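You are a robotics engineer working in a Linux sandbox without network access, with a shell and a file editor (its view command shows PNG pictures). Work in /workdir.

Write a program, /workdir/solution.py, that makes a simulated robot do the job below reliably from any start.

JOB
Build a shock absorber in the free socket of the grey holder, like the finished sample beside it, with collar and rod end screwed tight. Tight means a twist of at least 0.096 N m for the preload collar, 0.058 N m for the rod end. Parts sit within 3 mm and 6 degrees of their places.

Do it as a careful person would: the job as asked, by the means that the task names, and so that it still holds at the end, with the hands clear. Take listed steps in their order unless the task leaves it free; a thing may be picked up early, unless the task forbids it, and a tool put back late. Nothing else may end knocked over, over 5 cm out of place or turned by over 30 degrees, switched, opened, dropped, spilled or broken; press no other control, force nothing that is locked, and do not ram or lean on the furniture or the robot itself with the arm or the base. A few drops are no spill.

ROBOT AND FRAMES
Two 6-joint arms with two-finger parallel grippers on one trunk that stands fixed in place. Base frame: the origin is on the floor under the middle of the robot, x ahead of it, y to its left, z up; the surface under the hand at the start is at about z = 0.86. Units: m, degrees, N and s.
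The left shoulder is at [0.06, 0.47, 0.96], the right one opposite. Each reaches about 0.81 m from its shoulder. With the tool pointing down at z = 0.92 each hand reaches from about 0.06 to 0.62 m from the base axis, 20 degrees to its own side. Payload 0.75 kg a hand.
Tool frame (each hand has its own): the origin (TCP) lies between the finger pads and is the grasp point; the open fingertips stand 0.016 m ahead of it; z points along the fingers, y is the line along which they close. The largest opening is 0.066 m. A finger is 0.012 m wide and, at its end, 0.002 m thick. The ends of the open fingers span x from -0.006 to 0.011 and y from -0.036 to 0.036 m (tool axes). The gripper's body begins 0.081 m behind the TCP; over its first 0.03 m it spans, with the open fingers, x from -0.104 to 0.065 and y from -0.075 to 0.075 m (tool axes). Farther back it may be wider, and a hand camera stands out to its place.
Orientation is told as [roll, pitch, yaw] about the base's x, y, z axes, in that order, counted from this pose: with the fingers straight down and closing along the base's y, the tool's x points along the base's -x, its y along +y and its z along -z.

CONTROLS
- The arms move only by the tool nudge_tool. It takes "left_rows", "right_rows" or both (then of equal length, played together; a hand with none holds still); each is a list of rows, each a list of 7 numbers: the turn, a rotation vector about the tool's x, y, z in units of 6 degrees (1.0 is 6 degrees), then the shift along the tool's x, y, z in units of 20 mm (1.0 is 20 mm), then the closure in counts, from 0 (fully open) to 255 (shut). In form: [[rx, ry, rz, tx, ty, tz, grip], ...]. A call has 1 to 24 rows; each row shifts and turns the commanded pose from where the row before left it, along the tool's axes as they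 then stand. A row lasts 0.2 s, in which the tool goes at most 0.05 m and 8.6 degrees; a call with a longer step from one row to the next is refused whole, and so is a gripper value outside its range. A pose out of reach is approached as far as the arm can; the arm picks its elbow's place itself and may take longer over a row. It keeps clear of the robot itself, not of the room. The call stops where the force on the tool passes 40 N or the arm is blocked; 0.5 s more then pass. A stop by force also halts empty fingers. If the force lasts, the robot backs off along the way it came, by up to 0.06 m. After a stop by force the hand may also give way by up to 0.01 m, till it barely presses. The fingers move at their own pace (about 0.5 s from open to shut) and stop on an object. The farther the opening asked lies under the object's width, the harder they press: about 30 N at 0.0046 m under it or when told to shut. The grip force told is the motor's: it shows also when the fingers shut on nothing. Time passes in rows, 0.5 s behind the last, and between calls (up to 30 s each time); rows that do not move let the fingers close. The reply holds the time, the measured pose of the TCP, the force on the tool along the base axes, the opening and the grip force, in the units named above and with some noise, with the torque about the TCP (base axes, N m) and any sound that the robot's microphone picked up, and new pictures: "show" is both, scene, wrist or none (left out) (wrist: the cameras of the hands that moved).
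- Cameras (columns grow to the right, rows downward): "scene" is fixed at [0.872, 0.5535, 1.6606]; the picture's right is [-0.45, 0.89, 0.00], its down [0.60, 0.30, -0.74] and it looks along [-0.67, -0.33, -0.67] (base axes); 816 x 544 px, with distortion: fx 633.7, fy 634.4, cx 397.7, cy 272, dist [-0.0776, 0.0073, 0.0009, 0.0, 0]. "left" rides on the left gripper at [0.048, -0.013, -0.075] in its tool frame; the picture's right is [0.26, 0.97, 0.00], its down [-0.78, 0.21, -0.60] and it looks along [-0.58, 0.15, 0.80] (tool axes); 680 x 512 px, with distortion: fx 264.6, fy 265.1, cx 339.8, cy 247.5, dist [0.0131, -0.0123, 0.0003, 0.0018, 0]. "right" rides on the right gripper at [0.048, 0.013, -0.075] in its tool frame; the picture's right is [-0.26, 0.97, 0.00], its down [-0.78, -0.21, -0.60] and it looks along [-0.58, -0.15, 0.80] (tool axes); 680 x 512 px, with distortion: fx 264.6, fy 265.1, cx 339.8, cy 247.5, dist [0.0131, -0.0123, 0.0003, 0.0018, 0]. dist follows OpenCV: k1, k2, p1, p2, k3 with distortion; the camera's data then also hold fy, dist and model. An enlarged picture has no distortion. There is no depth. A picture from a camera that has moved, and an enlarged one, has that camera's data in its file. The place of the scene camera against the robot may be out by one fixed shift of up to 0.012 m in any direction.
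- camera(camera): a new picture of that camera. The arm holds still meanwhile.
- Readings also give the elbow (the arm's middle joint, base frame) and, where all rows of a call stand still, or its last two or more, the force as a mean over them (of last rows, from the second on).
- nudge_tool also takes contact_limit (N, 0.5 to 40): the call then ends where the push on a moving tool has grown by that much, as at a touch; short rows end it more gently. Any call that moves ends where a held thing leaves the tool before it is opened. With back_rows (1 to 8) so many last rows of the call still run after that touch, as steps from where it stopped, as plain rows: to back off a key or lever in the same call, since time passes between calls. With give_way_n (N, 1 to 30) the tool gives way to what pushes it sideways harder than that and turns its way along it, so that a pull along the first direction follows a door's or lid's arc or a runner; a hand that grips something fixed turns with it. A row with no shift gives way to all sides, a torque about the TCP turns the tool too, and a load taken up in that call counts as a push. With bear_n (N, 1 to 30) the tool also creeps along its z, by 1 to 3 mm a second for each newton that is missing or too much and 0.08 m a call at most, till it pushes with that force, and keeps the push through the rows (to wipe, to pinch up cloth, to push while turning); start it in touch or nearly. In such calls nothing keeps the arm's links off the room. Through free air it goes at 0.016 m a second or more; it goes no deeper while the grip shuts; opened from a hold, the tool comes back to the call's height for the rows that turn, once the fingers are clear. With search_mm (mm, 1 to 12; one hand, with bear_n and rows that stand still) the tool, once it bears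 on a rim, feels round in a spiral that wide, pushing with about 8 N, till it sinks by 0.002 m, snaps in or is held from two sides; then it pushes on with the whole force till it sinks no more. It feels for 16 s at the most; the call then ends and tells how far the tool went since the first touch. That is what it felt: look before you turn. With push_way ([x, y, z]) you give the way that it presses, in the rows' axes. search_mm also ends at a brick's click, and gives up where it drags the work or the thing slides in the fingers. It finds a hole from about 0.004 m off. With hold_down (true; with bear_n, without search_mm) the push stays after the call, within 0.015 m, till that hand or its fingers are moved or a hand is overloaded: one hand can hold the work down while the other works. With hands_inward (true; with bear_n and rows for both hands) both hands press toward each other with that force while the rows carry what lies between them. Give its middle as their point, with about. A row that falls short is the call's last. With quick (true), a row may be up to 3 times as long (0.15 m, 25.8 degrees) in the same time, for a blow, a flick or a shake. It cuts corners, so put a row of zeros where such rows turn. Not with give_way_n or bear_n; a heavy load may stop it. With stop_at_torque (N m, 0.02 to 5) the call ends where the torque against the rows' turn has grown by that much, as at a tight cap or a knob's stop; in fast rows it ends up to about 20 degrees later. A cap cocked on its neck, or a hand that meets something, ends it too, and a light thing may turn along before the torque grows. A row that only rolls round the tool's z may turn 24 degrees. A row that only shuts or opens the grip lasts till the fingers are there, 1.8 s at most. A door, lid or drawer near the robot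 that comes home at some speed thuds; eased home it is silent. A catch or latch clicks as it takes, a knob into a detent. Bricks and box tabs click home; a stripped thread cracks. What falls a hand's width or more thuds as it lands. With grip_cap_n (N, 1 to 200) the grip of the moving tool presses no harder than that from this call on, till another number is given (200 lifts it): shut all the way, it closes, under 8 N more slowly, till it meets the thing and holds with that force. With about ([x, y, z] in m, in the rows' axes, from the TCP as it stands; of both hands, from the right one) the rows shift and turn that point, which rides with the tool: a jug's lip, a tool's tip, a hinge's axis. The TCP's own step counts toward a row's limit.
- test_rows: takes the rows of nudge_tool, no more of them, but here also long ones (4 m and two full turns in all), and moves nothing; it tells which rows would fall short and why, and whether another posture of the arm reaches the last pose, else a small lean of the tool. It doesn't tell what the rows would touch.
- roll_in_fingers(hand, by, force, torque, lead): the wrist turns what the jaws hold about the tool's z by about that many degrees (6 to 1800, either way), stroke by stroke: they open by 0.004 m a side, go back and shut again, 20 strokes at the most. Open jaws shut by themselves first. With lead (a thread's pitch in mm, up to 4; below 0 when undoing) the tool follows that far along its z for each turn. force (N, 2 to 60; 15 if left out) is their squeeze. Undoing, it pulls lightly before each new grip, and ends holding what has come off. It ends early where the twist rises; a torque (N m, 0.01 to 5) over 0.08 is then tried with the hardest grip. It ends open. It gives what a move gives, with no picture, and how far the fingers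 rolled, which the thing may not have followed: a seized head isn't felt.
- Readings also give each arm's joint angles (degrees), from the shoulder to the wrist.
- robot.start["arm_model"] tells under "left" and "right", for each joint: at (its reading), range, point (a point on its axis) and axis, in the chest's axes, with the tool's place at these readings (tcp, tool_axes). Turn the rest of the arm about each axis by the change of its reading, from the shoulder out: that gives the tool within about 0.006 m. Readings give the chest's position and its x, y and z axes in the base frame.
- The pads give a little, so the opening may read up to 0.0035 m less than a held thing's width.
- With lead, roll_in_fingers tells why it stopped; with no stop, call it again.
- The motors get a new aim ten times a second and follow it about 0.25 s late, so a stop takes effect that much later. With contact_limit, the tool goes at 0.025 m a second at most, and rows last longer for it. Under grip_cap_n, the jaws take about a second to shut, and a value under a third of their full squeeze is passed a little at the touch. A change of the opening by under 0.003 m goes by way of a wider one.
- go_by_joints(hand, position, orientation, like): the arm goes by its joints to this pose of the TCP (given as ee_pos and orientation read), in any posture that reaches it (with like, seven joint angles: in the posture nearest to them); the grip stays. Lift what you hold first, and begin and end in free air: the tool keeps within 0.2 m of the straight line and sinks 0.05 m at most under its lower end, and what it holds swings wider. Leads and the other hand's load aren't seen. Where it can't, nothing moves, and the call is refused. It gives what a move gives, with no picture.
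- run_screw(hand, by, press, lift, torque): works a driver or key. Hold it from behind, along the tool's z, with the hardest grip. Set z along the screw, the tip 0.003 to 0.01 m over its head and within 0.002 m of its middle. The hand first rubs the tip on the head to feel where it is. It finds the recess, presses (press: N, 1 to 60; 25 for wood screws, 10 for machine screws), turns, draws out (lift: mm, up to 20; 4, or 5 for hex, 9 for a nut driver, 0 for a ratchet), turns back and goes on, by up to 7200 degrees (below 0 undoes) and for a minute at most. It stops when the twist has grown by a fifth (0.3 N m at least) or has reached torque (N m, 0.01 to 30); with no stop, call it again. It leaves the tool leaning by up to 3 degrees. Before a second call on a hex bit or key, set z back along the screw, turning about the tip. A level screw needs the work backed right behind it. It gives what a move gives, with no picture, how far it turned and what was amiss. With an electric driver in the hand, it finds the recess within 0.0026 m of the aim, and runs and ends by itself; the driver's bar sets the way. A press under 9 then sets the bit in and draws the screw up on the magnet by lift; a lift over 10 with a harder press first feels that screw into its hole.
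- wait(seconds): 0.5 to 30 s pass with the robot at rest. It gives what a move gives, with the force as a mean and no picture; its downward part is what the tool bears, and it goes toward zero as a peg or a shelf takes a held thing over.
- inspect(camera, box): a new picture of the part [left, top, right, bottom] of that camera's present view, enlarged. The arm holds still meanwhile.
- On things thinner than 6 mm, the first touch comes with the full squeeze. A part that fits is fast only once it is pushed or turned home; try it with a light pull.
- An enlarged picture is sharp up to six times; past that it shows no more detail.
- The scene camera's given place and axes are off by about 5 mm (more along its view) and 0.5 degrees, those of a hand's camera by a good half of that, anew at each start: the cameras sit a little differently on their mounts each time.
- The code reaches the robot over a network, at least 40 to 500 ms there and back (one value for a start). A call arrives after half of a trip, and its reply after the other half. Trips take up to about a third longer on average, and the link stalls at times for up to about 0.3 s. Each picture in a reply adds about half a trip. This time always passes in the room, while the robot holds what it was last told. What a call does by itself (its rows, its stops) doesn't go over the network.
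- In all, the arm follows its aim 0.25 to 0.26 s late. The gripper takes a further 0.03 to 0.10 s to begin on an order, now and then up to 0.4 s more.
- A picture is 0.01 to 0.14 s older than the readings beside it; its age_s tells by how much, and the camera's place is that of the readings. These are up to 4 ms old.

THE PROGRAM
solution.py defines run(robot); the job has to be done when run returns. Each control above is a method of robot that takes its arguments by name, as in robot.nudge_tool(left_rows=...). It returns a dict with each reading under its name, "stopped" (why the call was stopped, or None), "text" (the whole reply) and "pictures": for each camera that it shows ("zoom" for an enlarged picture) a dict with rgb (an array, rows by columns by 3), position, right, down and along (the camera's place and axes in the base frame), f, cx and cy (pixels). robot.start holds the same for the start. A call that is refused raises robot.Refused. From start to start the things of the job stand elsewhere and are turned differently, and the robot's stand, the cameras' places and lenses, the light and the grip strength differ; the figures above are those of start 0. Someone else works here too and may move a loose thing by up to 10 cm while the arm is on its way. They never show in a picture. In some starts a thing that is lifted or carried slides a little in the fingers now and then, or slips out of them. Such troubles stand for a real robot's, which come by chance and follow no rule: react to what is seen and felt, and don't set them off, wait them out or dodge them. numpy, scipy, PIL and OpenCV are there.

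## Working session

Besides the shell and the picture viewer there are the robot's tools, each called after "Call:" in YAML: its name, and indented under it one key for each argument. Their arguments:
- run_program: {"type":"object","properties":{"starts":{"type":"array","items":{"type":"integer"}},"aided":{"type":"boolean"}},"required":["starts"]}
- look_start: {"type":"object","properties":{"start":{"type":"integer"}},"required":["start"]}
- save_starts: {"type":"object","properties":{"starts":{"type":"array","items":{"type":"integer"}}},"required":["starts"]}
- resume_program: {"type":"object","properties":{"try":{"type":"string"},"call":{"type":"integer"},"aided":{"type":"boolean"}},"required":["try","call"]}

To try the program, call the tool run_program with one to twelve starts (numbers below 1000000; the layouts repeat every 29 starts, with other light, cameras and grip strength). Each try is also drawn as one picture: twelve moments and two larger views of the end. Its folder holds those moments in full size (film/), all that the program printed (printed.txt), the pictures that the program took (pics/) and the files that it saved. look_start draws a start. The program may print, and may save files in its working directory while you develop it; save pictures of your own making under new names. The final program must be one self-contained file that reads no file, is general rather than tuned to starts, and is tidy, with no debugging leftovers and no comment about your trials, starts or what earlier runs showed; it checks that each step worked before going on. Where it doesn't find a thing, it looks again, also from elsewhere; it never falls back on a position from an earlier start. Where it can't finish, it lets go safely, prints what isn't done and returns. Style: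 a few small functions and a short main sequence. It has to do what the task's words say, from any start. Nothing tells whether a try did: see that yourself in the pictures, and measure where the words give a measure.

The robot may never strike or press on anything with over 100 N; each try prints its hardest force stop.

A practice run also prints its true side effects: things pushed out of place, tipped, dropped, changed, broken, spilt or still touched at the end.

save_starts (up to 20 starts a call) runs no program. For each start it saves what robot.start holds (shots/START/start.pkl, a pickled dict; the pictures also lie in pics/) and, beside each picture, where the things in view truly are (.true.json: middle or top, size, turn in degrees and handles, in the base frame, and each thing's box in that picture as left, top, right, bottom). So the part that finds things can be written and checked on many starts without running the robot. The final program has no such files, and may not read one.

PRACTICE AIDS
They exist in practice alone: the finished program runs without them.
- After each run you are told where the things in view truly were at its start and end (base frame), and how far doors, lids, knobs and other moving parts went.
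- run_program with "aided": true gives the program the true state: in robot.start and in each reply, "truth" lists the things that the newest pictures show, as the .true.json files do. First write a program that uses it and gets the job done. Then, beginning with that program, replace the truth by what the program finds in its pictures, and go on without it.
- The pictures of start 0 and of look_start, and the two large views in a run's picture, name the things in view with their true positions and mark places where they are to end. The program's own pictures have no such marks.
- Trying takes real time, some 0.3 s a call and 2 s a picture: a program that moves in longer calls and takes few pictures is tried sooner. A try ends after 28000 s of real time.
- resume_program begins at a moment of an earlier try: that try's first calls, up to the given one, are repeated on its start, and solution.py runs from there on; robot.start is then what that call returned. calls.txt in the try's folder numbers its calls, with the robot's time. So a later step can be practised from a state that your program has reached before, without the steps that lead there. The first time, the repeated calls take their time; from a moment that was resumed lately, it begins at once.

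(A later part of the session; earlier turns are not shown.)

Call:
run_program:
  starts: [229,230,231,232,233,234,235,236,237,249,255,284]

```text
start 229: the program ran to its end; ended at 1409 s after 939 calls; force stops 0; side effects: none; picture: runs/048_start229/film.png
truly, at the start (base frame, m): shock body middle [0.375, 0.058, 0.925], turned -90.0 degrees; bump stop middle [0.267, 0.096, 0.866], turned 75.0 degrees; shock spring middle [0.254, -0.086, 0.892], turned -46.0 degrees; spring cup middle [0.311, -0.106, 0.867], turned 18.0 degrees; preload collar middle [0.317, -0.003, 0.865], turned -35.0 degrees; rod end middle [0.426, -0.173, 0.873], turned -173.0 degrees; finished shock absorber middle [0.425, -0.102, 0.936], turned -90.0 degrees; oil bottle cap middle [0.518, -0.118, 0.954], turned -65.0 degrees; oil bottle cap middle [0.535, -0.182, 0.954], turned -112.0 degrees; shock oil bottle middle [0.518, -0.118, 0.909], turned -65.0 degrees; pinion gear middle [0.497, -0.061, 0.865], turned -40.0 degrees; shock oil bottle middle [0.535, -0.182, 0.909], turned -112.0 degrees; shock stand middle [0.53, 0.11, 0.877], turned -90.0 degrees; shock absorber middle [0.518, 0.213, 0.867], turned 0.0 degrees; pinion gear middle [0.513, -0.022, 0.865], turned -90.0 degrees; pinion gear middle [0.536, -0.072, 0.865], turned 10.0 degrees
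truly, at the end (base frame, m): shock body middle [0.425, -0.03, 0.927], turned -92.0 degrees; bump stop middle [0.425, -0.03, 0.952], turned 103.0 degrees; shock spring middle [0.425, -0.03, 0.935], turned -42.0 degrees; spring cup middle [0.425, -0.03, 0.971], turned 11.0 degrees; preload collar middle [0.425, -0.03, 0.898], turned -48.0 degrees; rod end middle [0.425, -0.03, 0.991], turned -35.0 degrees; body clip middle [0.308, 0.504, 0.964], turned -43.0 degrees; body clip middle [0.305, 0.5, 0.947], turned -43.0 degrees; body clip middle [0.363, 0.457, 0.958], turned -43.0 degrees; body clip middle [0.358, 0.455, 0.946], turned -43.0 degrees; left rear wheel middle [0.295, 0.551, 0.91], turned to -0.0 degrees (shut 0.0, open 360.0); right rear wheel middle [0.405, 0.449, 0.91], turned to -0.0 degrees (shut 0.0, open 360.0); spur gear middle [0.411, 0.512, 0.925], turned to -0.0 degrees (shut 0.0, open 360.0); motor spindle middle [0.42, 0.436, 0.91], turned to 0.1 degrees (shut 0.0, open 360.0); car battery middle [0.433, 0.572, 0.902], turned -43.0 degrees; run-in motor middle [0.477, 0.386, 0.897], turned -43.0 degrees
truly, parts that move: left rear wheel turns from 0 (shut) to 360 (open) degrees: -0 at the start, -0 to -0 on the way, -0 at the end; right rear wheel turns from 0 (shut) to 360 (open) degrees: -0 at the start, -0 to -0 on the way, -0 at the end; spur gear turns from 0 (shut) to 360 (open) degrees: -0 at the start, -0 to -0 on the way, -0 at the end; motor spindle turns from 0 (shut) to 360 (open) degrees: 0.1 at the start, 0.1 to 0.1 on the way, 0.1 at the end; speed dial turns from 0 (shut) to 180 (open) degrees: 0 at the start, 0 to 0 on the way, 0 at the end; run-in motor switch slides from 0 (shut) to 8 (open) mm: 0 at the start, 0 to 0 on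 the way, 0 at the end
The preload collar is screwed home; the fingers felt a twist of 0.00 N m.
The rod end is screwed home; the fingers felt a twist of 0.11 N m.
The shock absorber is built.

start 230: the program ran to its end; ended at 920 s after 646 calls; force stops 0; side effects: none; picture: runs/048_start230/film.png
truly, at the start (base frame, m): shock body middle [0.425, 0.108, 0.925], turned -90.0 degrees; bump stop middle [0.502, 0.108, 0.866], turned -103.0 degrees; shock spring middle [0.369, -0.065, 0.892], turned 129.0 degrees; spring cup middle [0.442, -0.149, 0.867], turned -72.0 degrees; preload collar middle [0.365, 0.083, 0.865], turned -106.0 degrees; rod end middle [0.347, -0.002, 0.873], turned 162.0 degrees; finished shock absorber middle [0.475, -0.052, 0.936], turned -90.0 degrees; oil bottle cap middle [0.568, -0.068, 0.954], turned -65.0 degrees; oil bottle cap middle [0.585, -0.132, 0.954], turned -112.0 degrees; shock oil bottle middle [0.568, -0.068, 0.909], turned -65.0 degrees; shock stand middle [0.58, 0.16, 0.877], turned -90.0 degrees; pinion gear middle [0.547, -0.011, 0.865], turned -40.0 degrees; shock absorber middle [0.568, 0.263, 0.867], turned 0.0 degrees; shock oil bottle middle [0.585, -0.132, 0.909], turned -112.0 degrees; pinion gear middle [0.563, 0.028, 0.865], turned -90.0 degrees; speed dial middle [0.56, 0.399, 0.938], turned to 0.0 degrees (shut 0.0, open 180.0)
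truly, at the end (base frame, m): shock body middle [0.475, 0.02, 0.927], turned -92.0 degrees; bump stop middle [0.475, 0.02, 0.952], turned -111.0 degrees; shock spring middle [0.475, 0.021, 0.935], turned 140.0 degrees; spring cup middle [0.475, 0.02, 0.971], turned -74.0 degrees; preload collar middle [0.475, 0.02, 0.898], turned -136.0 degrees; rod end middle [0.475, 0.02, 0.991], turned 6.0 degrees; body clip middle [0.358, 0.554, 0.964], turned -43.0 degrees; body clip middle [0.355, 0.55, 0.947], turned -43.0 degrees; left rear wheel middle [0.345, 0.601, 0.91], turned to -0.0 degrees (shut 0.0, open 360.0); speed dial middle [0.56, 0.399, 0.938], turned to 0.0 degrees (shut 0.0, open 180.0); run-in motor middle [0.527, 0.436, 0.897], turned -43.0 degrees; car battery middle [0.483, 0.622, 0.902], turned -43.0 degrees; battery lead middle [0.544, 0.554, 0.918]; battery lead middle [0.553, 0.565, 0.916]; felt dauber middle [0.552, -0.253, 0.895], turned -90.0 degrees; tin of tyre dressing middle [0.57, -0.3, 0.864], turned -90.0 degrees
truly, parts that move: speed dial turns from 0 (shut) to 180 (open) degrees: 0 at the start, 0 to 0 on the way, 0 at the end; left rear wheel turns from 0 (shut) to 360 (open) degrees: -0 at the start, -0 to -0 on the way, -0 at the end; right rear wheel turns from 0 (shut) to 360 (open) degrees: -0 at the start, -0 to -0 on the way, -0 at the end; motor spindle turns from 0 (shut) to 360 (open) degrees: 0.1 at the start, 0.1 to 0.1 on the way, 0.1 at the end; run-in motor switch slides from 0 (shut) to 8 (open) mm: 0 at the start, 0 to 0 on the way, 0 at the end
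The preload collar is screwed home; the fingers felt a twist of 0.20 N m.
The rod end is screwed home; the fingers felt a twist of 0.16 N m.
The shock absorber is built.

start 231: the program ran to its end; ended at 1108 s after 703 calls; force stops 0; side effects: none; picture: runs/048_start231/film.png
truly, at the start (base frame, m): shock body middle [0.425, 0.008, 0.925], turned -90.0 degrees; bump stop middle [0.493, 0.033, 0.866], turned 15.0 degrees; shock spring middle [0.349, -0.017, 0.892], turned -135.0 degrees; spring cup middle [0.508, -0.279, 0.867], turned -155.0 degrees; preload collar middle [0.321, -0.154, 0.865], turned 132.0 degrees; rod end middle [0.378, -0.1, 0.873], turned -34.0 degrees; car lead middle [0.5, 0.602, 0.937]; car lead middle [0.51, 0.603, 0.936]; car power switch middle [0.459, 0.594, 0.897], slid to 0.0 (shut 0.0, open 0.006); finished shock absorber middle [0.475, -0.152, 0.936], turned -90.0 degrees; car plug middle [0.544, 0.614, 0.955], turned 98.0 degrees; pinion case lid middle [0.382, 0.78, 0.884], turned to -0.0 degrees (shut 0.0, open 115.0); left front wheel middle [0.515, 0.694, 0.91], turned to -0.0 degrees (shut 0.0, open 360.0); steering knuckle middle [0.525, 0.66, 0.912], turned to 0.0 degrees (shut 0.0, open 18.0); left rear wheel middle [0.345, 0.501, 0.91], turned to -0.0 degrees (shut 0.0, open 360.0); body clip middle [0.57, 0.682, 0.96], turned -43.0 degrees
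truly, at the end (base frame, m): shock body middle [0.475, -0.08, 0.927], turned -92.0 degrees; bump stop middle [0.475, -0.08, 0.952], turned 26.0 degrees; shock spring middle [0.476, -0.08, 0.935], turned 150.0 degrees; spring cup middle [0.475, -0.08, 0.971], turned -177.0 degrees; preload collar middle [0.475, -0.08, 0.898], turned 128.0 degrees; rod end middle [0.475, -0.08, 0.991], turned 173.0 degrees; body clip middle [0.358, 0.454, 0.964], turned -43.0 degrees; body clip middle [0.355, 0.45, 0.947], turned -43.0 degrees; left rear wheel middle [0.345, 0.501, 0.91], turned to -0.0 degrees (shut 0.0, open 360.0); spur gear middle [0.461, 0.462, 0.925], turned to -0.0 degrees (shut 0.0, open 360.0); right rear wheel middle [0.455, 0.4, 0.91], turned to -0.0 degrees (shut 0.0, open 360.0); motor spindle middle [0.47, 0.386, 0.91], turned to 0.1 degrees (shut 0.0, open 360.0); car battery middle [0.483, 0.522, 0.902], turned -43.0 degrees; car power switch middle [0.459, 0.594, 0.897], slid to 0.0 (shut 0.0, open 0.006); car lead middle [0.5, 0.602, 0.937]; battery lead middle [0.544, 0.454, 0.918]
truly, parts that move: car power switch slides from 0 (shut) to 6 (open) mm: 0 at the start, 0 to 0 on the way, 0 at the end; pinion case lid turns from 0 (shut) to 115 (open) degrees: -0 at the start, -0 to -0 on the way, -0 at the end; left front wheel turns from 0 (shut) to 360 (open) degrees: -0 at the start, -0 to -0 on the way, -0 at the end; steering knuckle turns from 0 (shut) to 18 (open) degrees: 0 at the start, 0 to 0 on the way, 0 at the end; left rear wheel turns from 0 (shut) to 360 (open) degrees: -0 at the start, -0 to -0 on the way, -0 at the end; spur gear turns from 0 (shut) to 360 (open) degrees: -0 at the start, -0 to -0 on the way, -0 at the end; right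 rear wheel turns from 0 (shut) to 360 (open) degrees: -0 at the start, -0 to -0 on the way, -0 at the end; motor spindle turns from 0 (shut) to 360 (open) degrees: 0.1 at the start, 0.1 to 0.1 on the way, 0.1 at the end
The preload collar is screwed home; the fingers felt a twist of 0.20 N m.
The rod end is screwed home; the fingers felt a twist of 0.12 N m.
The shock absorber is built.

start 232: the program ran to its end; ended at 947 s after 654 calls; force stops 0; side effects: none; picture: runs/048_start232/film.png
truly, at the start (base frame, m): shock body middle [0.375, 0.008, 0.925], turned -90.0 degrees; bump stop middle [0.415, 0.032, 0.866], turned -5.0 degrees; shock spring middle [0.309, 0.085, 0.892], turned 94.0 degrees; spring cup middle [0.462, 0.003, 0.867], turned -152.0 degrees; preload collar middle [0.334, -0.187, 0.865], turned -110.0 degrees; rod end middle [0.32, -0.126, 0.873], turned 133.0 degrees; finished shock absorber middle [0.425, -0.152, 0.936], turned -90.0 degrees; oil bottle cap middle [0.518, -0.168, 0.954], turned -65.0 degrees; oil bottle cap middle [0.535, -0.232, 0.954], turned -112.0 degrees; shock oil bottle middle [0.518, -0.168, 0.909], turned -65.0 degrees; shock oil bottle middle [0.535, -0.232, 0.909], turned -112.0 degrees; pinion gear middle [0.497, -0.111, 0.865], turned -40.0 degrees; pinion gear middle [0.513, -0.072, 0.865], turned -90.0 degrees; pinion gear middle [0.536, -0.122, 0.865], turned 10.0 degrees; felt dauber middle [0.502, -0.353, 0.895], turned -90.0 degrees; shock absorber middle [0.518, 0.163, 0.867], turned 0.0 degrees
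truly, at the end (base frame, m): shock body middle [0.425, -0.08, 0.927], turned -92.0 degrees; bump stop middle [0.425, -0.08, 0.952], turned -45.0 degrees; shock spring middle [0.425, -0.08, 0.935], turned 13.0 degrees; spring cup middle [0.425, -0.08, 0.971], turned 177.0 degrees; preload collar middle [0.425, -0.08, 0.898], turned 165.0 degrees; rod end middle [0.425, -0.08, 0.991], turned -78.0 degrees; body clip middle [0.308, 0.454, 0.964], turned -43.0 degrees; body clip middle [0.305, 0.45, 0.947], turned -43.0 degrees; left rear wheel middle [0.295, 0.501, 0.91], turned to -0.0 degrees (shut 0.0, open 360.0); car battery middle [0.433, 0.522, 0.902], turned -43.0 degrees; battery lead middle [0.494, 0.454, 0.918]; run-in motor switch middle [0.49, 0.318, 0.935], slid to 0.0 (shut 0.0, open 0.008); battery lead middle [0.503, 0.466, 0.916]; run-in motor middle [0.477, 0.336, 0.897], turned -43.0 degrees; speed dial middle [0.51, 0.299, 0.938], turned to 0.0 degrees (shut 0.0, open 180.0); car plug middle [0.494, 0.614, 0.955], turned 98.0 degrees
truly, parts that move: left rear wheel turns from 0 (shut) to 360 (open) degrees: -0 at the start, -0 to -0 on the way, -0 at the end; run-in motor switch slides from 0 (shut) to 8 (open) mm: 0 at the start, 0 to 0 on the way, 0 at the end; speed dial turns from 0 (shut) to 180 (open) degrees: 0 at the start, 0 to 0 on the way, 0 at the end; right rear wheel turns from 0 (shut) to 360 (open) degrees: -0 at the start, -0 to -0 on the way, -0 at the end; motor spindle turns from 0 (shut) to 360 (open) degrees: 0.1 at the start, 0.1 to 0.1 on the way, 0.1 at the end
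The preload collar is screwed home; the fingers felt a twist of 0.24 N m.
The rod end is screwed home; the fingers felt a twist of 0.12 N m.
The shock absorber is built.

start 233: the program ran to its end; ended at 994 s after 674 calls; force stops 0; side effects: none; picture: runs/048_start233/film.png
truly, at the start (base frame, m): shock body middle [0.425, -0.042, 0.925], turned -90.0 degrees; bump stop middle [0.408, -0.225, 0.866], turned -14.0 degrees; shock spring middle [0.342, -0.009, 0.892], turned -70.0 degrees; spring cup middle [0.392, -0.342, 0.867], turned 141.0 degrees; preload collar middle [0.35, -0.177, 0.865], turned -94.0 degrees; rod end middle [0.373, -0.121, 0.873], turned -15.0 degrees; finished shock absorber middle [0.475, -0.202, 0.936], turned -90.0 degrees; oil bottle cap middle [0.568, -0.218, 0.954], turned -65.0 degrees; oil bottle cap middle [0.585, -0.282, 0.954], turned -112.0 degrees; shock oil bottle middle [0.568, -0.218, 0.909], turned -65.0 degrees; shock oil bottle middle [0.585, -0.282, 0.909], turned -112.0 degrees; pinion gear middle [0.547, -0.161, 0.865], turned -40.0 degrees; felt dauber middle [0.552, -0.403, 0.895], turned -90.0 degrees; pinion gear middle [0.563, -0.122, 0.865], turned -90.0 degrees; pinion gear middle [0.586, -0.172, 0.865], turned 10.0 degrees; shock absorber middle [0.568, 0.113, 0.867], turned 0.0 degrees
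truly, at the end (base frame, m): shock body middle [0.475, -0.13, 0.927], turned -92.0 degrees; bump stop middle [0.474, -0.13, 0.952], turned 1.0 degrees; shock spring middle [0.474, -0.13, 0.935], turned -147.0 degrees; spring cup middle [0.475, -0.13, 0.971], turned 95.0 degrees; preload collar middle [0.475, -0.13, 0.898], turned 179.0 degrees; rod end middle [0.475, -0.13, 0.991], turned 178.0 degrees; body clip middle [0.355, 0.4, 0.947], turned -43.0 degrees; left rear wheel middle [0.345, 0.451, 0.91], turned to -0.0 degrees (shut 0.0, open 360.0); spur gear middle [0.461, 0.412, 0.925], turned to -0.0 degrees (shut 0.0, open 360.0); right rear wheel middle [0.455, 0.35, 0.91], turned to -0.0 degrees (shut 0.0, open 360.0); car battery middle [0.483, 0.472, 0.902], turned -43.0 degrees; car lead middle [0.5, 0.552, 0.937]; car lead middle [0.51, 0.553, 0.936]; battery lead middle [0.544, 0.404, 0.918]; car plug middle [0.544, 0.564, 0.955], turned 98.0 degrees; model car middle [0.5, 0.513, 0.95], turned -43.0 degrees
truly, parts that move: left rear wheel turns from 0 (shut) to 360 (open) degrees: -0 at the start, -0 to -0 on the way, -0 at the end; spur gear turns from 0 (shut) to 360 (open) degrees: -0 at the start, -0 to -0 on the way, -0 at the end; right rear wheel turns from 0 (shut) to 360 (open) degrees: -0 at the start, -0 to -0 on the way, -0 at the end; run-in motor switch slides from 0 (shut) to 8 (open) mm: 0 at the start, 0 to 0 on the way, 0 at the end; motor spindle turns from 0 (shut) to 360 (open) degrees: 0.1 at the start, 0.1 to 0.1 on the way, 0.1 at the end; speed dial turns from 0 (shut) to 180 (open) degrees: 0 at the start, 0 to 0 on the way, 0 at the end
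The preload collar is screwed home; the fingers felt a twist of 0.18 N m.
The rod end is screwed home; the fingers felt a twist of 0.12 N m.
The shock absorber is built.

start 234: the program ran to its end; ended at 1021 s after 719 calls; force stops 0; side effects: none; picture: runs/048_start234/film.png
truly, at the start (base frame, m): shock body middle [0.425, 0.158, 0.925], turned -90.0 degrees; bump stop middle [0.41, 0.092, 0.866], turned 112.0 degrees; shock spring middle [0.481, -0.128, 0.892], turned 171.0 degrees; spring cup middle [0.373, 0.238, 0.867], turned -94.0 degrees; preload collar middle [0.366, -0.058, 0.865], turned 80.0 degrees; rod end middle [0.504, -0.08, 0.873], turned 16.0 degrees; finished shock absorber middle [0.475, -0.002, 0.936], turned -90.0 degrees; oil bottle cap middle [0.568, -0.018, 0.954], turned -65.0 degrees; pinion gear middle [0.547, 0.039, 0.865], turned -40.0 degrees; shock oil bottle middle [0.568, -0.018, 0.909], turned -65.0 degrees; pinion gear middle [0.563, 0.078, 0.865], turned -90.0 degrees; oil bottle cap middle [0.585, -0.082, 0.954], turned -112.0 degrees; shock stand middle [0.58, 0.21, 0.877], turned -90.0 degrees; pinion gear middle [0.586, 0.028, 0.865], turned 10.0 degrees; shock oil bottle middle [0.585, -0.082, 0.909], turned -112.0 degrees; shock absorber middle [0.568, 0.313, 0.867], turned 0.0 degrees
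truly, at the end (base frame, m): shock body middle [0.475, 0.07, 0.927], turned -92.0 degrees; bump stop middle [0.475, 0.07, 0.952], turned 62.0 degrees; shock spring middle [0.475, 0.07, 0.935], turned -158.0 degrees; spring cup middle [0.475, 0.07, 0.971], turned -124.0 degrees; preload collar middle [0.475, 0.07, 0.898], turned 102.0 degrees; rod end middle [0.475, 0.07, 0.991], turned -103.0 degrees; body clip middle [0.358, 0.604, 0.964], turned -43.0 degrees; body clip middle [0.355, 0.6, 0.947], turned -43.0 degrees; right rear wheel middle [0.455, 0.549, 0.91], turned to -0.0 degrees (shut 0.0, open 360.0); left rear wheel middle [0.345, 0.651, 0.91], turned to -0.0 degrees (shut 0.0, open 360.0); run-in motor switch middle [0.54, 0.468, 0.935], slid to 0.0 (shut 0.0, open 0.008); run-in motor middle [0.527, 0.486, 0.897], turned -43.0 degrees; battery lead middle [0.544, 0.604, 0.918]; car battery middle [0.483, 0.672, 0.902], turned -43.0 degrees; shock absorber middle [0.568, 0.313, 0.867], turned 0.0 degrees
truly, parts that move: right rear wheel turns from 0 (shut) to 360 (open) degrees: -0 at the start, -0 to -0 on the way, -0 at the end; left rear wheel turns from 0 (shut) to 360 (open) degrees: -0 at the start, -0 to -0 on the way, -0 at the end; run-in motor switch slides from 0 (shut) to 8 (open) mm: 0 at the start, 0 to 0 on the way, 0 at the end; speed dial turns from 0 (shut) to 180 (open) degrees: 0 at the start, 0 to 0 on the way, 0 at the end
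The preload collar is screwed home; the fingers felt a twist of 0.17 N m.
The rod end is screwed home; the fingers felt a twist of 0.02 N m.
The shock absorber is built.

start 235: the program ran to its end; ended at 981 s after 663 calls; force stops 0; side effects: none; picture: runs/048_start235/film.png
truly, at the start (base frame, m): shock body middle [0.375, 0.058, 0.925], turned -90.0 degrees; bump stop middle [0.282, 0.091, 0.866], turned 32.0 degrees; shock spring middle [0.341, -0.283, 0.892], turned 33.0 degrees; spring cup middle [0.313, -0.042, 0.867], turned -136.0 degrees; preload collar middle [0.334, -0.148, 0.865], turned 13.0 degrees; rod end middle [0.343, -0.199, 0.873], turned -94.0 degrees; felt dauber middle [0.502, -0.303, 0.895], turned -90.0 degrees; tin of tyre dressing middle [0.52, -0.35, 0.864], turned -90.0 degrees; spare wheel middle [0.545, -0.415, 0.873], turned -90.0 degrees; oil bottle cap middle [0.535, -0.182, 0.954], turned -112.0 degrees; finished shock absorber middle [0.425, -0.102, 0.936], turned -90.0 degrees; shock oil bottle middle [0.535, -0.182, 0.909], turned -112.0 degrees; spare wheel middle [0.576, -0.503, 0.873], turned -50.0 degrees; block of solder cups middle [0.568, -0.242, 0.872], turned -76.0 degrees; oil bottle cap middle [0.518, -0.118, 0.954], turned -65.0 degrees; spare wheel middle [0.633, -0.396, 0.873], turned -10.0 degrees
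truly, at the end (base frame, m): shock body middle [0.425, -0.03, 0.927], turned -92.0 degrees; bump stop middle [0.425, -0.03, 0.952], turned 28.0 degrees; shock spring middle [0.425, -0.029, 0.935], turned 13.0 degrees; spring cup middle [0.425, -0.03, 0.971], turned 164.0 degrees; preload collar middle [0.425, -0.03, 0.898], turned 15.0 degrees; rod end middle [0.425, -0.03, 0.991], turned 78.0 degrees; body clip middle [0.305, 0.5, 0.947], turned -43.0 degrees; body clip middle [0.362, 0.457, 0.958], turned -43.0 degrees; body clip middle [0.358, 0.455, 0.946], turned -43.0 degrees; left rear wheel middle [0.295, 0.551, 0.91], turned to -0.0 degrees (shut 0.0, open 360.0); right rear wheel middle [0.405, 0.45, 0.91], turned to -0.0 degrees (shut 0.0, open 360.0); spur gear middle [0.411, 0.512, 0.925], turned to -0.0 degrees (shut 0.0, open 360.0); run-in motor switch middle [0.49, 0.368, 0.935], slid to 0.0 (shut 0.0, open 0.008); speed dial middle [0.51, 0.349, 0.938], turned to 0.0 degrees (shut 0.0, open 180.0); run-in motor middle [0.477, 0.386, 0.897], turned -43.0 degrees; car battery middle [0.433, 0.572, 0.902], turned -43.0 degrees
truly, parts that move: left rear wheel turns from 0 (shut) to 360 (open) degrees: -0 at the start, -0 to -0 on the way, -0 at the end; right rear wheel turns from 0 (shut) to 360 (open) degrees: -0 at the start, -0 to -0 on the way, -0 at the end; spur gear turns from 0 (shut) to 360 (open) degrees: -0 at the start, -0 to -0 on the way, -0 at the end; run-in motor switch slides from 0 (shut) to 8 (open) mm: 0 at the start, 0 to 0 on the way, 0 at the end; speed dial turns from 0 (shut) to 180 (open) degrees: 0 at the start, 0 to 0 on the way, 0 at the end; motor spindle turns from 0 (shut) to 360 (open) degrees: 0.1 at the start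, 0.1 to 0.1 on the way, 0.1 at the end
The preload collar is screwed home; the fingers felt a twist of 0.22 N m.
A try at the spring cup was broken off: the spring cup is not where it was seen.
The rod end is screwed home; the fingers felt a twist of 0.19 N m.
The shock absorber is built.

start 236: the program ran to its end; ended at 1123 s after 678 calls; force stops 0; side effects: none; picture: runs/048_start236/film.png
truly, at the start (base frame, m): shock body middle [0.425, 0.108, 0.925], turned -90.0 degrees; bump stop middle [0.362, 0.131, 0.866], turned 22.0 degrees; shock spring middle [0.391, -0.009, 0.892], turned -102.0 degrees; spring cup middle [0.424, -0.233, 0.867], turned -93.0 degrees; preload collar middle [0.433, -0.126, 0.865], turned 115.0 degrees; rod end middle [0.466, -0.248, 0.873], turned -176.0 degrees; finished shock absorber middle [0.475, -0.052, 0.936], turned -90.0 degrees; oil bottle cap middle [0.568, -0.068, 0.954], turned -65.0 degrees; oil bottle cap middle [0.585, -0.132, 0.954], turned -112.0 degrees; shock oil bottle middle [0.568, -0.068, 0.909], turned -65.0 degrees; shock oil bottle middle [0.585, -0.132, 0.909], turned -112.0 degrees; pinion gear middle [0.547, -0.011, 0.865], turned -40.0 degrees; felt dauber middle [0.552, -0.253, 0.895], turned -90.0 degrees; pinion gear middle [0.563, 0.028, 0.865], turned -90.0 degrees; pinion gear middle [0.586, -0.022, 0.865], turned 10.0 degrees; shock stand middle [0.58, 0.16, 0.877], turned -90.0 degrees
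truly, at the end (base frame, m): shock body middle [0.475, 0.02, 0.927], turned -93.0 degrees; bump stop middle [0.475, 0.02, 0.952], turned 37.0 degrees; shock spring middle [0.475, 0.02, 0.935], turned -86.0 degrees; spring cup middle [0.475, 0.02, 0.971], turned -76.0 degrees; preload collar middle [0.475, 0.02, 0.898], turned 89.0 degrees; rod end middle [0.475, 0.02, 0.991], turned 32.0 degrees; body clip middle [0.358, 0.554, 0.964], turned -43.0 degrees; body clip middle [0.355, 0.55, 0.947], turned -43.0 degrees; body clip middle [0.408, 0.505, 0.946], turned -43.0 degrees; left rear wheel middle [0.345, 0.601, 0.91], turned to -0.0 degrees (shut 0.0, open 360.0); run-in motor middle [0.527, 0.436, 0.897], turned -43.0 degrees; car battery middle [0.483, 0.622, 0.902], turned -43.0 degrees; battery connector middle [0.596, 0.553, 0.924], turned -74.0 degrees; felt dauber middle [0.552, -0.253, 0.895], turned -90.0 degrees; tin of tyre dressing middle [0.57, -0.3, 0.864], turned -90.0 degrees; spare wheel middle [0.595, -0.365, 0.873], turned -90.0 degrees
truly, parts that move: left rear wheel turns from 0 (shut) to 360 (open) degrees: -0 at the start, -0 to -0 on the way, -0 at the end; right rear wheel turns from 0 (shut) to 360 (open) degrees: -0 at the start, -0 to -0 on the way, -0 at the end
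The preload collar is screwed home; the fingers felt a twist of 0.21 N m.
The rod end is screwed home; the fingers felt a twist of 0.13 N m.
The shock absorber is built.

start 237: the program ran to its end; ended at 1020 s after 1074 calls; force stops 0; side effects: none; picture: runs/048_start237/film.png
truly, at the start (base frame, m): shock body middle [0.375, 0.108, 0.925], turned -90.0 degrees; bump stop middle [0.424, 0.252, 0.866], turned 79.0 degrees; shock spring middle [0.441, 0.108, 0.892], turned 96.0 degrees; spring cup middle [0.298, 0.171, 0.867], turned 9.0 degrees; preload collar middle [0.329, 0.001, 0.865], turned 16.0 degrees; rod end middle [0.46, -0.177, 0.873], turned -145.0 degrees; finished shock absorber middle [0.425, -0.052, 0.936], turned -90.0 degrees; car lead middle [0.45, 0.702, 0.937]; body clip middle [0.308, 0.554, 0.964], turned -43.0 degrees; left rear wheel middle [0.295, 0.601, 0.91], turned to -0.0 degrees (shut 0.0, open 360.0); car power switch middle [0.409, 0.694, 0.897], slid to 0.0 (shut 0.0, open 0.006); car lead middle [0.46, 0.703, 0.936]; body clip middle [0.305, 0.55, 0.947], turned -43.0 degrees; pinion case lid middle [0.332, 0.88, 0.884], turned to -0.0 degrees (shut 0.0, open 115.0); car plug middle [0.494, 0.714, 0.955], turned 98.0 degrees; left front wheel middle [0.465, 0.794, 0.91], turned to -0.0 degrees (shut 0.0, open 360.0)
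truly, at the end (base frame, m): shock body middle [0.425, 0.02, 0.927], turned -89.0 degrees; bump stop middle [0.425, 0.019, 0.952], turned 59.0 degrees; shock spring middle [0.424, 0.02, 0.936], turned 90.0 degrees; spring cup middle [0.425, 0.02, 0.971], turned 27.0 degrees; preload collar middle [0.425, 0.02, 0.899], turned 41.0 degrees; rod end middle [0.62, -0.065, 0.866], turned 136.0 degrees; body clip middle [0.308, 0.554, 0.964], turned -43.0 degrees; body clip middle [0.362, 0.507, 0.958], turned -43.0 degrees; body clip middle [0.358, 0.505, 0.946], turned -43.0 degrees; body clip middle [0.305, 0.55, 0.947], turned -43.0 degrees; right rear wheel middle [0.405, 0.5, 0.91], turned to -0.0 degrees (shut 0.0, open 360.0); motor spindle middle [0.42, 0.486, 0.91], turned to 0.1 degrees (shut 0.0, open 360.0); left rear wheel middle [0.295, 0.601, 0.91], turned to -0.0 degrees (shut 0.0, open 360.0); run-in motor switch middle [0.49, 0.418, 0.935], slid to 0.0 (shut 0.0, open 0.008); speed dial middle [0.51, 0.399, 0.938], turned to 0.0 degrees (shut 0.0, open 180.0); run-in motor middle [0.477, 0.436, 0.897], turned -43.0 degrees
truly, parts that move: left rear wheel turns from 0 (shut) to 360 (open) degrees: -0 at the start, -0 to -0 on the way, -0 at the end; car power switch slides from 0 (shut) to 6 (open) mm: 0 at the start, 0 to 0 on the way, 0 at the end; pinion case lid turns from 0 (shut) to 115 (open) degrees: -0 at the start, -0 to -0 on the way, -0 at the end; left front wheel turns from 0 (shut) to 360 (open) degrees: -0 at the start, -0 to -0 on the way, -0 at the end; right rear wheel turns from 0 (shut) to 360 (open) degrees: -0 at the start, -0 to -0 on the way, -0 at the end; motor spindle turns from 0 (shut) to 360 (open) degrees: 0.1 at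 the start, 0.1 to 0.1 on the way, 0.1 at the end; run-in motor switch slides from 0 (shut) to 8 (open) mm: 0 at the start, 0 to 0 on the way, 0 at the end; speed dial turns from 0 (shut) to 180 (open) degrees: 0 at the start, 0 to 0 on the way, 0 at the end
The preload collar is screwed home; the fingers felt a twist of 0.18 N m.
A try at the rod end was broken off: the rod end is not seen in its place.
A try at the rod end was broken off: the rod end is not seen in its place.
A try at the rod end was broken off: the rod end is not seen in its place.
A try at the rod end was broken off: the rod end is not seen in its place.
A try at the rod end was broken off: the rod end is not where it was seen.
A try at the rod end was broken off: the rod end is not seen in its place.
A try at the rod end was broken off: the rod end is not seen in its place.
A try at the rod end was broken off: the rod end is not seen in its place.
A try at the rod end was broken off: the rod end is not seen in its place.
A try at the rod end was broken off: there is no room to take the rod end.
Not done: rod end; there is no room to take the rod end.

start 249: the program ran to its end; ended at 1260 s after 761 calls; force stops 0; side effects: none; picture: runs/048_start249/film.png
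truly, at the start (base frame, m): shock body middle [0.475, 0.008, 0.925], turned -90.0 degrees; bump stop middle [0.526, -0.225, 0.866], turned 16.0 degrees; shock spring middle [0.405, -0.058, 0.892], turned 107.0 degrees; spring cup middle [0.416, -0.309, 0.867], turned -143.0 degrees; preload collar middle [0.376, -0.174, 0.865], turned 20.0 degrees; rod end middle [0.478, -0.231, 0.873], turned 7.0 degrees; finished shock absorber middle [0.525, -0.152, 0.936], turned -90.0 degrees; oil bottle cap middle [0.618, -0.168, 0.954], turned -65.0 degrees; body clip middle [0.458, 0.405, 0.946], turned -43.0 degrees; body clip middle [0.462, 0.407, 0.958], turned -43.0 degrees; oil bottle cap middle [0.635, -0.232, 0.954], turned -112.0 degrees; shock stand middle [0.63, 0.06, 0.877], turned -90.0 degrees; shock absorber middle [0.618, 0.163, 0.867], turned 0.0 degrees; shock oil bottle middle [0.618, -0.168, 0.909], turned -65.0 degrees; run-in motor switch middle [0.59, 0.318, 0.935], slid to 0.0 (shut 0.0, open 0.008); pinion gear middle [0.613, -0.072, 0.865], turned -90.0 degrees
truly, at the end (base frame, m): shock body middle [0.525, -0.08, 0.927], turned -93.0 degrees; bump stop middle [0.525, -0.08, 0.952], turned -1.0 degrees; shock spring middle [0.525, -0.08, 0.935], turned 54.0 degrees; spring cup middle [0.525, -0.08, 0.971], turned -151.0 degrees; preload collar middle [0.525, -0.08, 0.898], turned -63.0 degrees; rod end middle [0.525, -0.08, 0.991], turned -133.0 degrees; body clip middle [0.462, 0.407, 0.958], turned -43.0 degrees; left rear wheel middle [0.395, 0.501, 0.91], turned to -0.0 degrees (shut 0.0, open 360.0); body clip middle [0.458, 0.405, 0.946], turned -43.0 degrees; spur gear middle [0.511, 0.462, 0.925], turned to -0.0 degrees (shut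 0.0, open 360.0); right rear wheel middle [0.505, 0.4, 0.91], turned to -0.0 degrees (shut 0.0, open 360.0); car battery middle [0.533, 0.522, 0.902], turned -43.0 degrees; car lead middle [0.55, 0.602, 0.937]; run-in motor switch middle [0.59, 0.318, 0.935], slid to 0.0 (shut 0.0, open 0.008); car lead middle [0.56, 0.603, 0.936]; run-in motor middle [0.577, 0.336, 0.897], turned -43.0 degrees
truly, parts that move: run-in motor switch slides from 0 (shut) to 8 (open) mm: 0 at the start, 0 to 0 on the way, 0 at the end; left rear wheel turns from 0 (shut) to 360 (open) degrees: -0 at the start, -0 to -0 on the way, -0 at the end; spur gear turns from 0 (shut) to 360 (open) degrees: -0 at the start, -0 to -0 on the way, -0 at the end; right rear wheel turns from 0 (shut) to 360 (open) degrees: -0 at the start, -0 to -0 on the way, -0 at the end; motor spindle turns from 0 (shut) to 360 (open) degrees: 0.1 at the start, 0.1 to 0.1 on the way, 0.1 at the end
The preload collar is screwed home; the fingers felt a twist of 0.19 N m.
The rod end is screwed home; the fingers felt a twist of 0.12 N m.
The shock absorber is built.

start 255: the program ran to its end; ended at 1007 s after 639 calls; force stops 0; side effects: none; picture: runs/048_start255/film.png
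truly, at the start (base frame, m): shock body middle [0.375, 0.058, 0.925], turned -90.0 degrees; bump stop middle [0.372, 0.135, 0.866], turned -36.0 degrees; shock spring middle [0.269, -0.084, 0.892], turned -139.0 degrees; spring cup middle [0.292, 0.019, 0.867], turned -146.0 degrees; preload collar middle [0.33, -0.078, 0.865], turned -112.0 degrees; rod end middle [0.464, -0.208, 0.873], turned 78.0 degrees; finished shock absorber middle [0.425, -0.102, 0.936], turned -90.0 degrees; oil bottle cap middle [0.518, -0.118, 0.954], turned -65.0 degrees; oil bottle cap middle [0.535, -0.182, 0.954], turned -112.0 degrees; shock oil bottle middle [0.518, -0.118, 0.909], turned -65.0 degrees; shock oil bottle middle [0.535, -0.182, 0.909], turned -112.0 degrees; felt dauber middle [0.502, -0.303, 0.895], turned -90.0 degrees; pinion gear middle [0.497, -0.061, 0.865], turned -40.0 degrees; shock stand middle [0.53, 0.11, 0.877], turned -90.0 degrees; pinion gear middle [0.513, -0.022, 0.865], turned -90.0 degrees; pinion gear middle [0.536, -0.072, 0.865], turned 10.0 degrees
truly, at the end (base frame, m): shock body middle [0.425, -0.03, 0.927], turned -92.0 degrees; bump stop middle [0.425, -0.03, 0.952], turned -48.0 degrees; shock spring middle [0.424, -0.03, 0.935], turned -128.0 degrees; spring cup middle [0.425, -0.03, 0.971], turned -144.0 degrees; preload collar middle [0.425, -0.03, 0.898], turned -100.0 degrees; rod end middle [0.425, -0.03, 0.991], turned -61.0 degrees; body clip middle [0.362, 0.457, 0.958], turned -43.0 degrees; body clip middle [0.358, 0.455, 0.946], turned -43.0 degrees; left rear wheel middle [0.295, 0.551, 0.91], turned to -0.0 degrees (shut 0.0, open 360.0); right rear wheel middle [0.405, 0.45, 0.91], turned to -0.0 degrees (shut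 0.0, open 360.0); spur gear middle [0.411, 0.512, 0.925], turned to -0.0 degrees (shut 0.0, open 360.0); motor spindle middle [0.42, 0.436, 0.91], turned to 0.1 degrees (shut 0.0, open 360.0); run-in motor switch middle [0.49, 0.368, 0.935], slid to 0.0 (shut 0.0, open 0.008); speed dial middle [0.51, 0.349, 0.938], turned to 0.0 degrees (shut 0.0, open 180.0); run-in motor middle [0.477, 0.386, 0.897], turned -43.0 degrees; car battery middle [0.433, 0.572, 0.902], turned -43.0 degrees
truly, parts that move: left rear wheel turns from 0 (shut) to 360 (open) degrees: -0 at the start, -0 to -0 on the way, -0 at the end; right rear wheel turns from 0 (shut) to 360 (open) degrees: -0 at the start, -0 to -0 on the way, -0 at the end; spur gear turns from 0 (shut) to 360 (open) degrees: -0 at the start, -0 to -0 on the way, -0 at the end; motor spindle turns from 0 (shut) to 360 (open) degrees: 0.1 at the start, 0.1 to 0.1 on the way, 0.1 at the end; run-in motor switch slides from 0 (shut) to 8 (open) mm: 0 at the start, 0 to 0 on the way, 0 at the end; speed dial turns from 0 (shut) to 180 (open) degrees: 0 at the start, 0 to 0 on the way, 0 at the end
The preload collar is screwed home; the fingers felt a twist of 0.24 N m.
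The rod end is screwed home; the fingers felt a twist of 0.12 N m.
The shock absorber is built.

start 284: the program ran to its end; ended at 905 s after 625 calls; force stops 0; side effects: none; picture: runs/048_start284/film.png
truly, at the start (base frame, m): shock body middle [0.375, 0.058, 0.925], turned -90.0 degrees; bump stop middle [0.372, 0.135, 0.866], turned -36.0 degrees; shock spring middle [0.269, -0.084, 0.892], turned -139.0 degrees; spring cup middle [0.292, 0.019, 0.867], turned -146.0 degrees; preload collar middle [0.33, -0.078, 0.865], turned -112.0 degrees; rod end middle [0.464, -0.208, 0.873], turned 78.0 degrees; finished shock absorber middle [0.425, -0.102, 0.936], turned -90.0 degrees; oil bottle cap middle [0.518, -0.118, 0.954], turned -65.0 degrees; oil bottle cap middle [0.535, -0.182, 0.954], turned -112.0 degrees; pinion gear middle [0.513, -0.022, 0.865], turned -90.0 degrees; pinion gear middle [0.497, -0.061, 0.865], turned -40.0 degrees; shock stand middle [0.53, 0.11, 0.877], turned -90.0 degrees; shock oil bottle middle [0.518, -0.118, 0.909], turned -65.0 degrees; shock oil bottle middle [0.535, -0.182, 0.909], turned -112.0 degrees; felt dauber middle [0.502, -0.303, 0.895], turned -90.0 degrees; shock absorber middle [0.518, 0.213, 0.867], turned 0.0 degrees
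truly, at the end (base frame, m): shock body middle [0.425, -0.03, 0.927], turned -93.0 degrees; bump stop middle [0.425, -0.03, 0.952], turned -57.0 degrees; shock spring middle [0.424, -0.03, 0.935], turned -128.0 degrees; spring cup middle [0.425, -0.03, 0.971], turned -135.0 degrees; preload collar middle [0.425, -0.03, 0.898], turned -86.0 degrees; rod end middle [0.425, -0.03, 0.991], turned -55.0 degrees; body clip middle [0.308, 0.504, 0.964], turned -43.0 degrees; body clip middle [0.305, 0.5, 0.947], turned -43.0 degrees; body clip middle [0.362, 0.457, 0.958], turned -43.0 degrees; body clip middle [0.358, 0.455, 0.946], turned -43.0 degrees; left rear wheel middle [0.295, 0.551, 0.91], turned to -0.0 degrees (shut 0.0, open 360.0); right rear wheel middle [0.405, 0.45, 0.91], turned to -0.0 degrees (shut 0.0, open 360.0); spur gear middle [0.411, 0.512, 0.925], turned to -0.0 degrees (shut 0.0, open 360.0); motor spindle middle [0.42, 0.436, 0.91], turned to 0.1 degrees (shut 0.0, open 360.0); run-in motor switch middle [0.49, 0.368, 0.935], slid to 0.0 (shut 0.0, open 0.008); speed dial middle [0.51, 0.349, 0.938], turned to 0.0 degrees (shut 0.0, open 180.0)
truly, parts that move: left rear wheel turns from 0 (shut) to 360 (open) degrees: -0 at the start, -0 to -0 on the way, -0 at the end; right rear wheel turns from 0 (shut) to 360 (open) degrees: -0 at the start, -0 to -0 on the way, -0 at the end; spur gear turns from 0 (shut) to 360 (open) degrees: -0 at the start, -0 to -0 on the way, -0 at the end; motor spindle turns from 0 (shut) to 360 (open) degrees: 0.1 at the start, 0.1 to 0.1 on the way, 0.1 at the end; speed dial turns from 0 (shut) to 180 (open) degrees: 0 at the start, 0 to 0 on the way, 0 at the end; run-in motor switch slides from 0 (shut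) to 8 (open) mm: 0 at the start, 0 to 0 on the way, 0 at the end
The preload collar is screwed home; the fingers felt a twist of 0.24 N m.
A try at the spring cup was broken off: the spring cup is not where it was seen.
The rod end is screwed home; the fingers felt a twist of 0.14 N m.
The shock absorber is built.
```

```bash
cd /workdir; md5sum solution.py dev/final_048.py; cat runs/048_start237/printed.txt; wc -l runs/048_start237/calls.txt; tail -70 runs/048_start237/calls.txt | cut -c1-200
```

```text
60470f49d50e914ea59654a297594387  solution.py
60470f49d50e914ea59654a297594387  dev/final_048.py
The preload collar is screwed home; the fingers felt a twist of 0.18 N m.
A try at the rod end was broken off: the rod end is not seen in its place.
A try at the rod end was broken off: the rod end is not seen in its place.
A try at the rod end was broken off: the rod end is not seen in its place.
A try at the rod end was broken off: the rod end is not seen in its place.
A try at the rod end was broken off: the rod end is not where it was seen.
A try at the rod end was broken off: the rod end is not seen in its place.
A try at the rod end was broken off: the rod end is not seen in its place.
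A try at the rod end was broken off: the rod end is not seen in its place.
A try at the rod end was broken off: the rod end is not seen in its place.
A try at the rod end was broken off: there is no room to take the rod end.
Not done: rod end; there is no room to take the rod end.
1074 runs/048_start237/calls.txt
1005 963.6 s inspect
1006 963.9 s inspect
1007 964.2 s inspect
1008 964.4 s inspect
1009 964.7 s inspect
1010 967.7 s nudge_tool
1011 967.7 s inspect
1012 968.9 s inspect
1013 969.1 s inspect
1014 969.4 s inspect
1015 973.8 s nudge_tool
1016 974.6 s go_by_joints
1017 978.4 s nudge_tool
1018 978.5 s inspect
1019 979.5 s inspect
1020 979.7 s inspect
1021 979.9 s inspect
1022 980.0 s inspect
1023 980.2 s inspect
1024 980.5 s inspect
1025 980.7 s inspect
1026 980.9 s inspect
1027 981.2 s inspect
1028 981.5 s inspect
1029 981.7 s inspect
1030 981.9 s inspect
1031 985.9 s nudge_tool
1032 986.7 s go_by_joints
1033 990.6 s nudge_tool
1034 990.7 s inspect
1035 992.0 s inspect
1036 992.1 s inspect
1037 992.3 s inspect
1038 992.4 s inspect
1039 992.6 s inspect
1040 992.9 s inspect
1041 993.1 s inspect
1042 993.4 s inspect
1043 993.7 s inspect
1044 993.9 s inspect
1045 997.9 s nudge_tool
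1046 998.7 s go_by_joints
1047 1001.7 s nudge_tool
1048 1001.8 s inspect
1049 1002.9 s inspect
1050 1003.0 s inspect
1051 1003.2 s inspect
1052 1003.4 s inspect
1053 1003.6 s inspect
1054 1003.9 s inspect
1055 1004.1 s inspect
1056 1004.5 s inspect
1057 1004.7 s inspect
1058 1005.0 s inspect
1059 1008.2 s nudge_tool
1060 1009.0 s go_by_joints
1061 1012.0 s nudge_tool
1062 1012.0 s inspect
1063 1013.1 s inspect
1064 1013.3 s inspect
1065 1013.5 s inspect
1066 1013.6 s inspect
1067 1013.8 s inspect
1068 1014.1 s inspect
1069 1014.3 s inspect
1070 1014.6 s inspect
1071 1014.8 s inspect
1072 1015.1 s inspect
1073 1019.0 s nudge_tool
1074 1019.9 s go_by_joints
```

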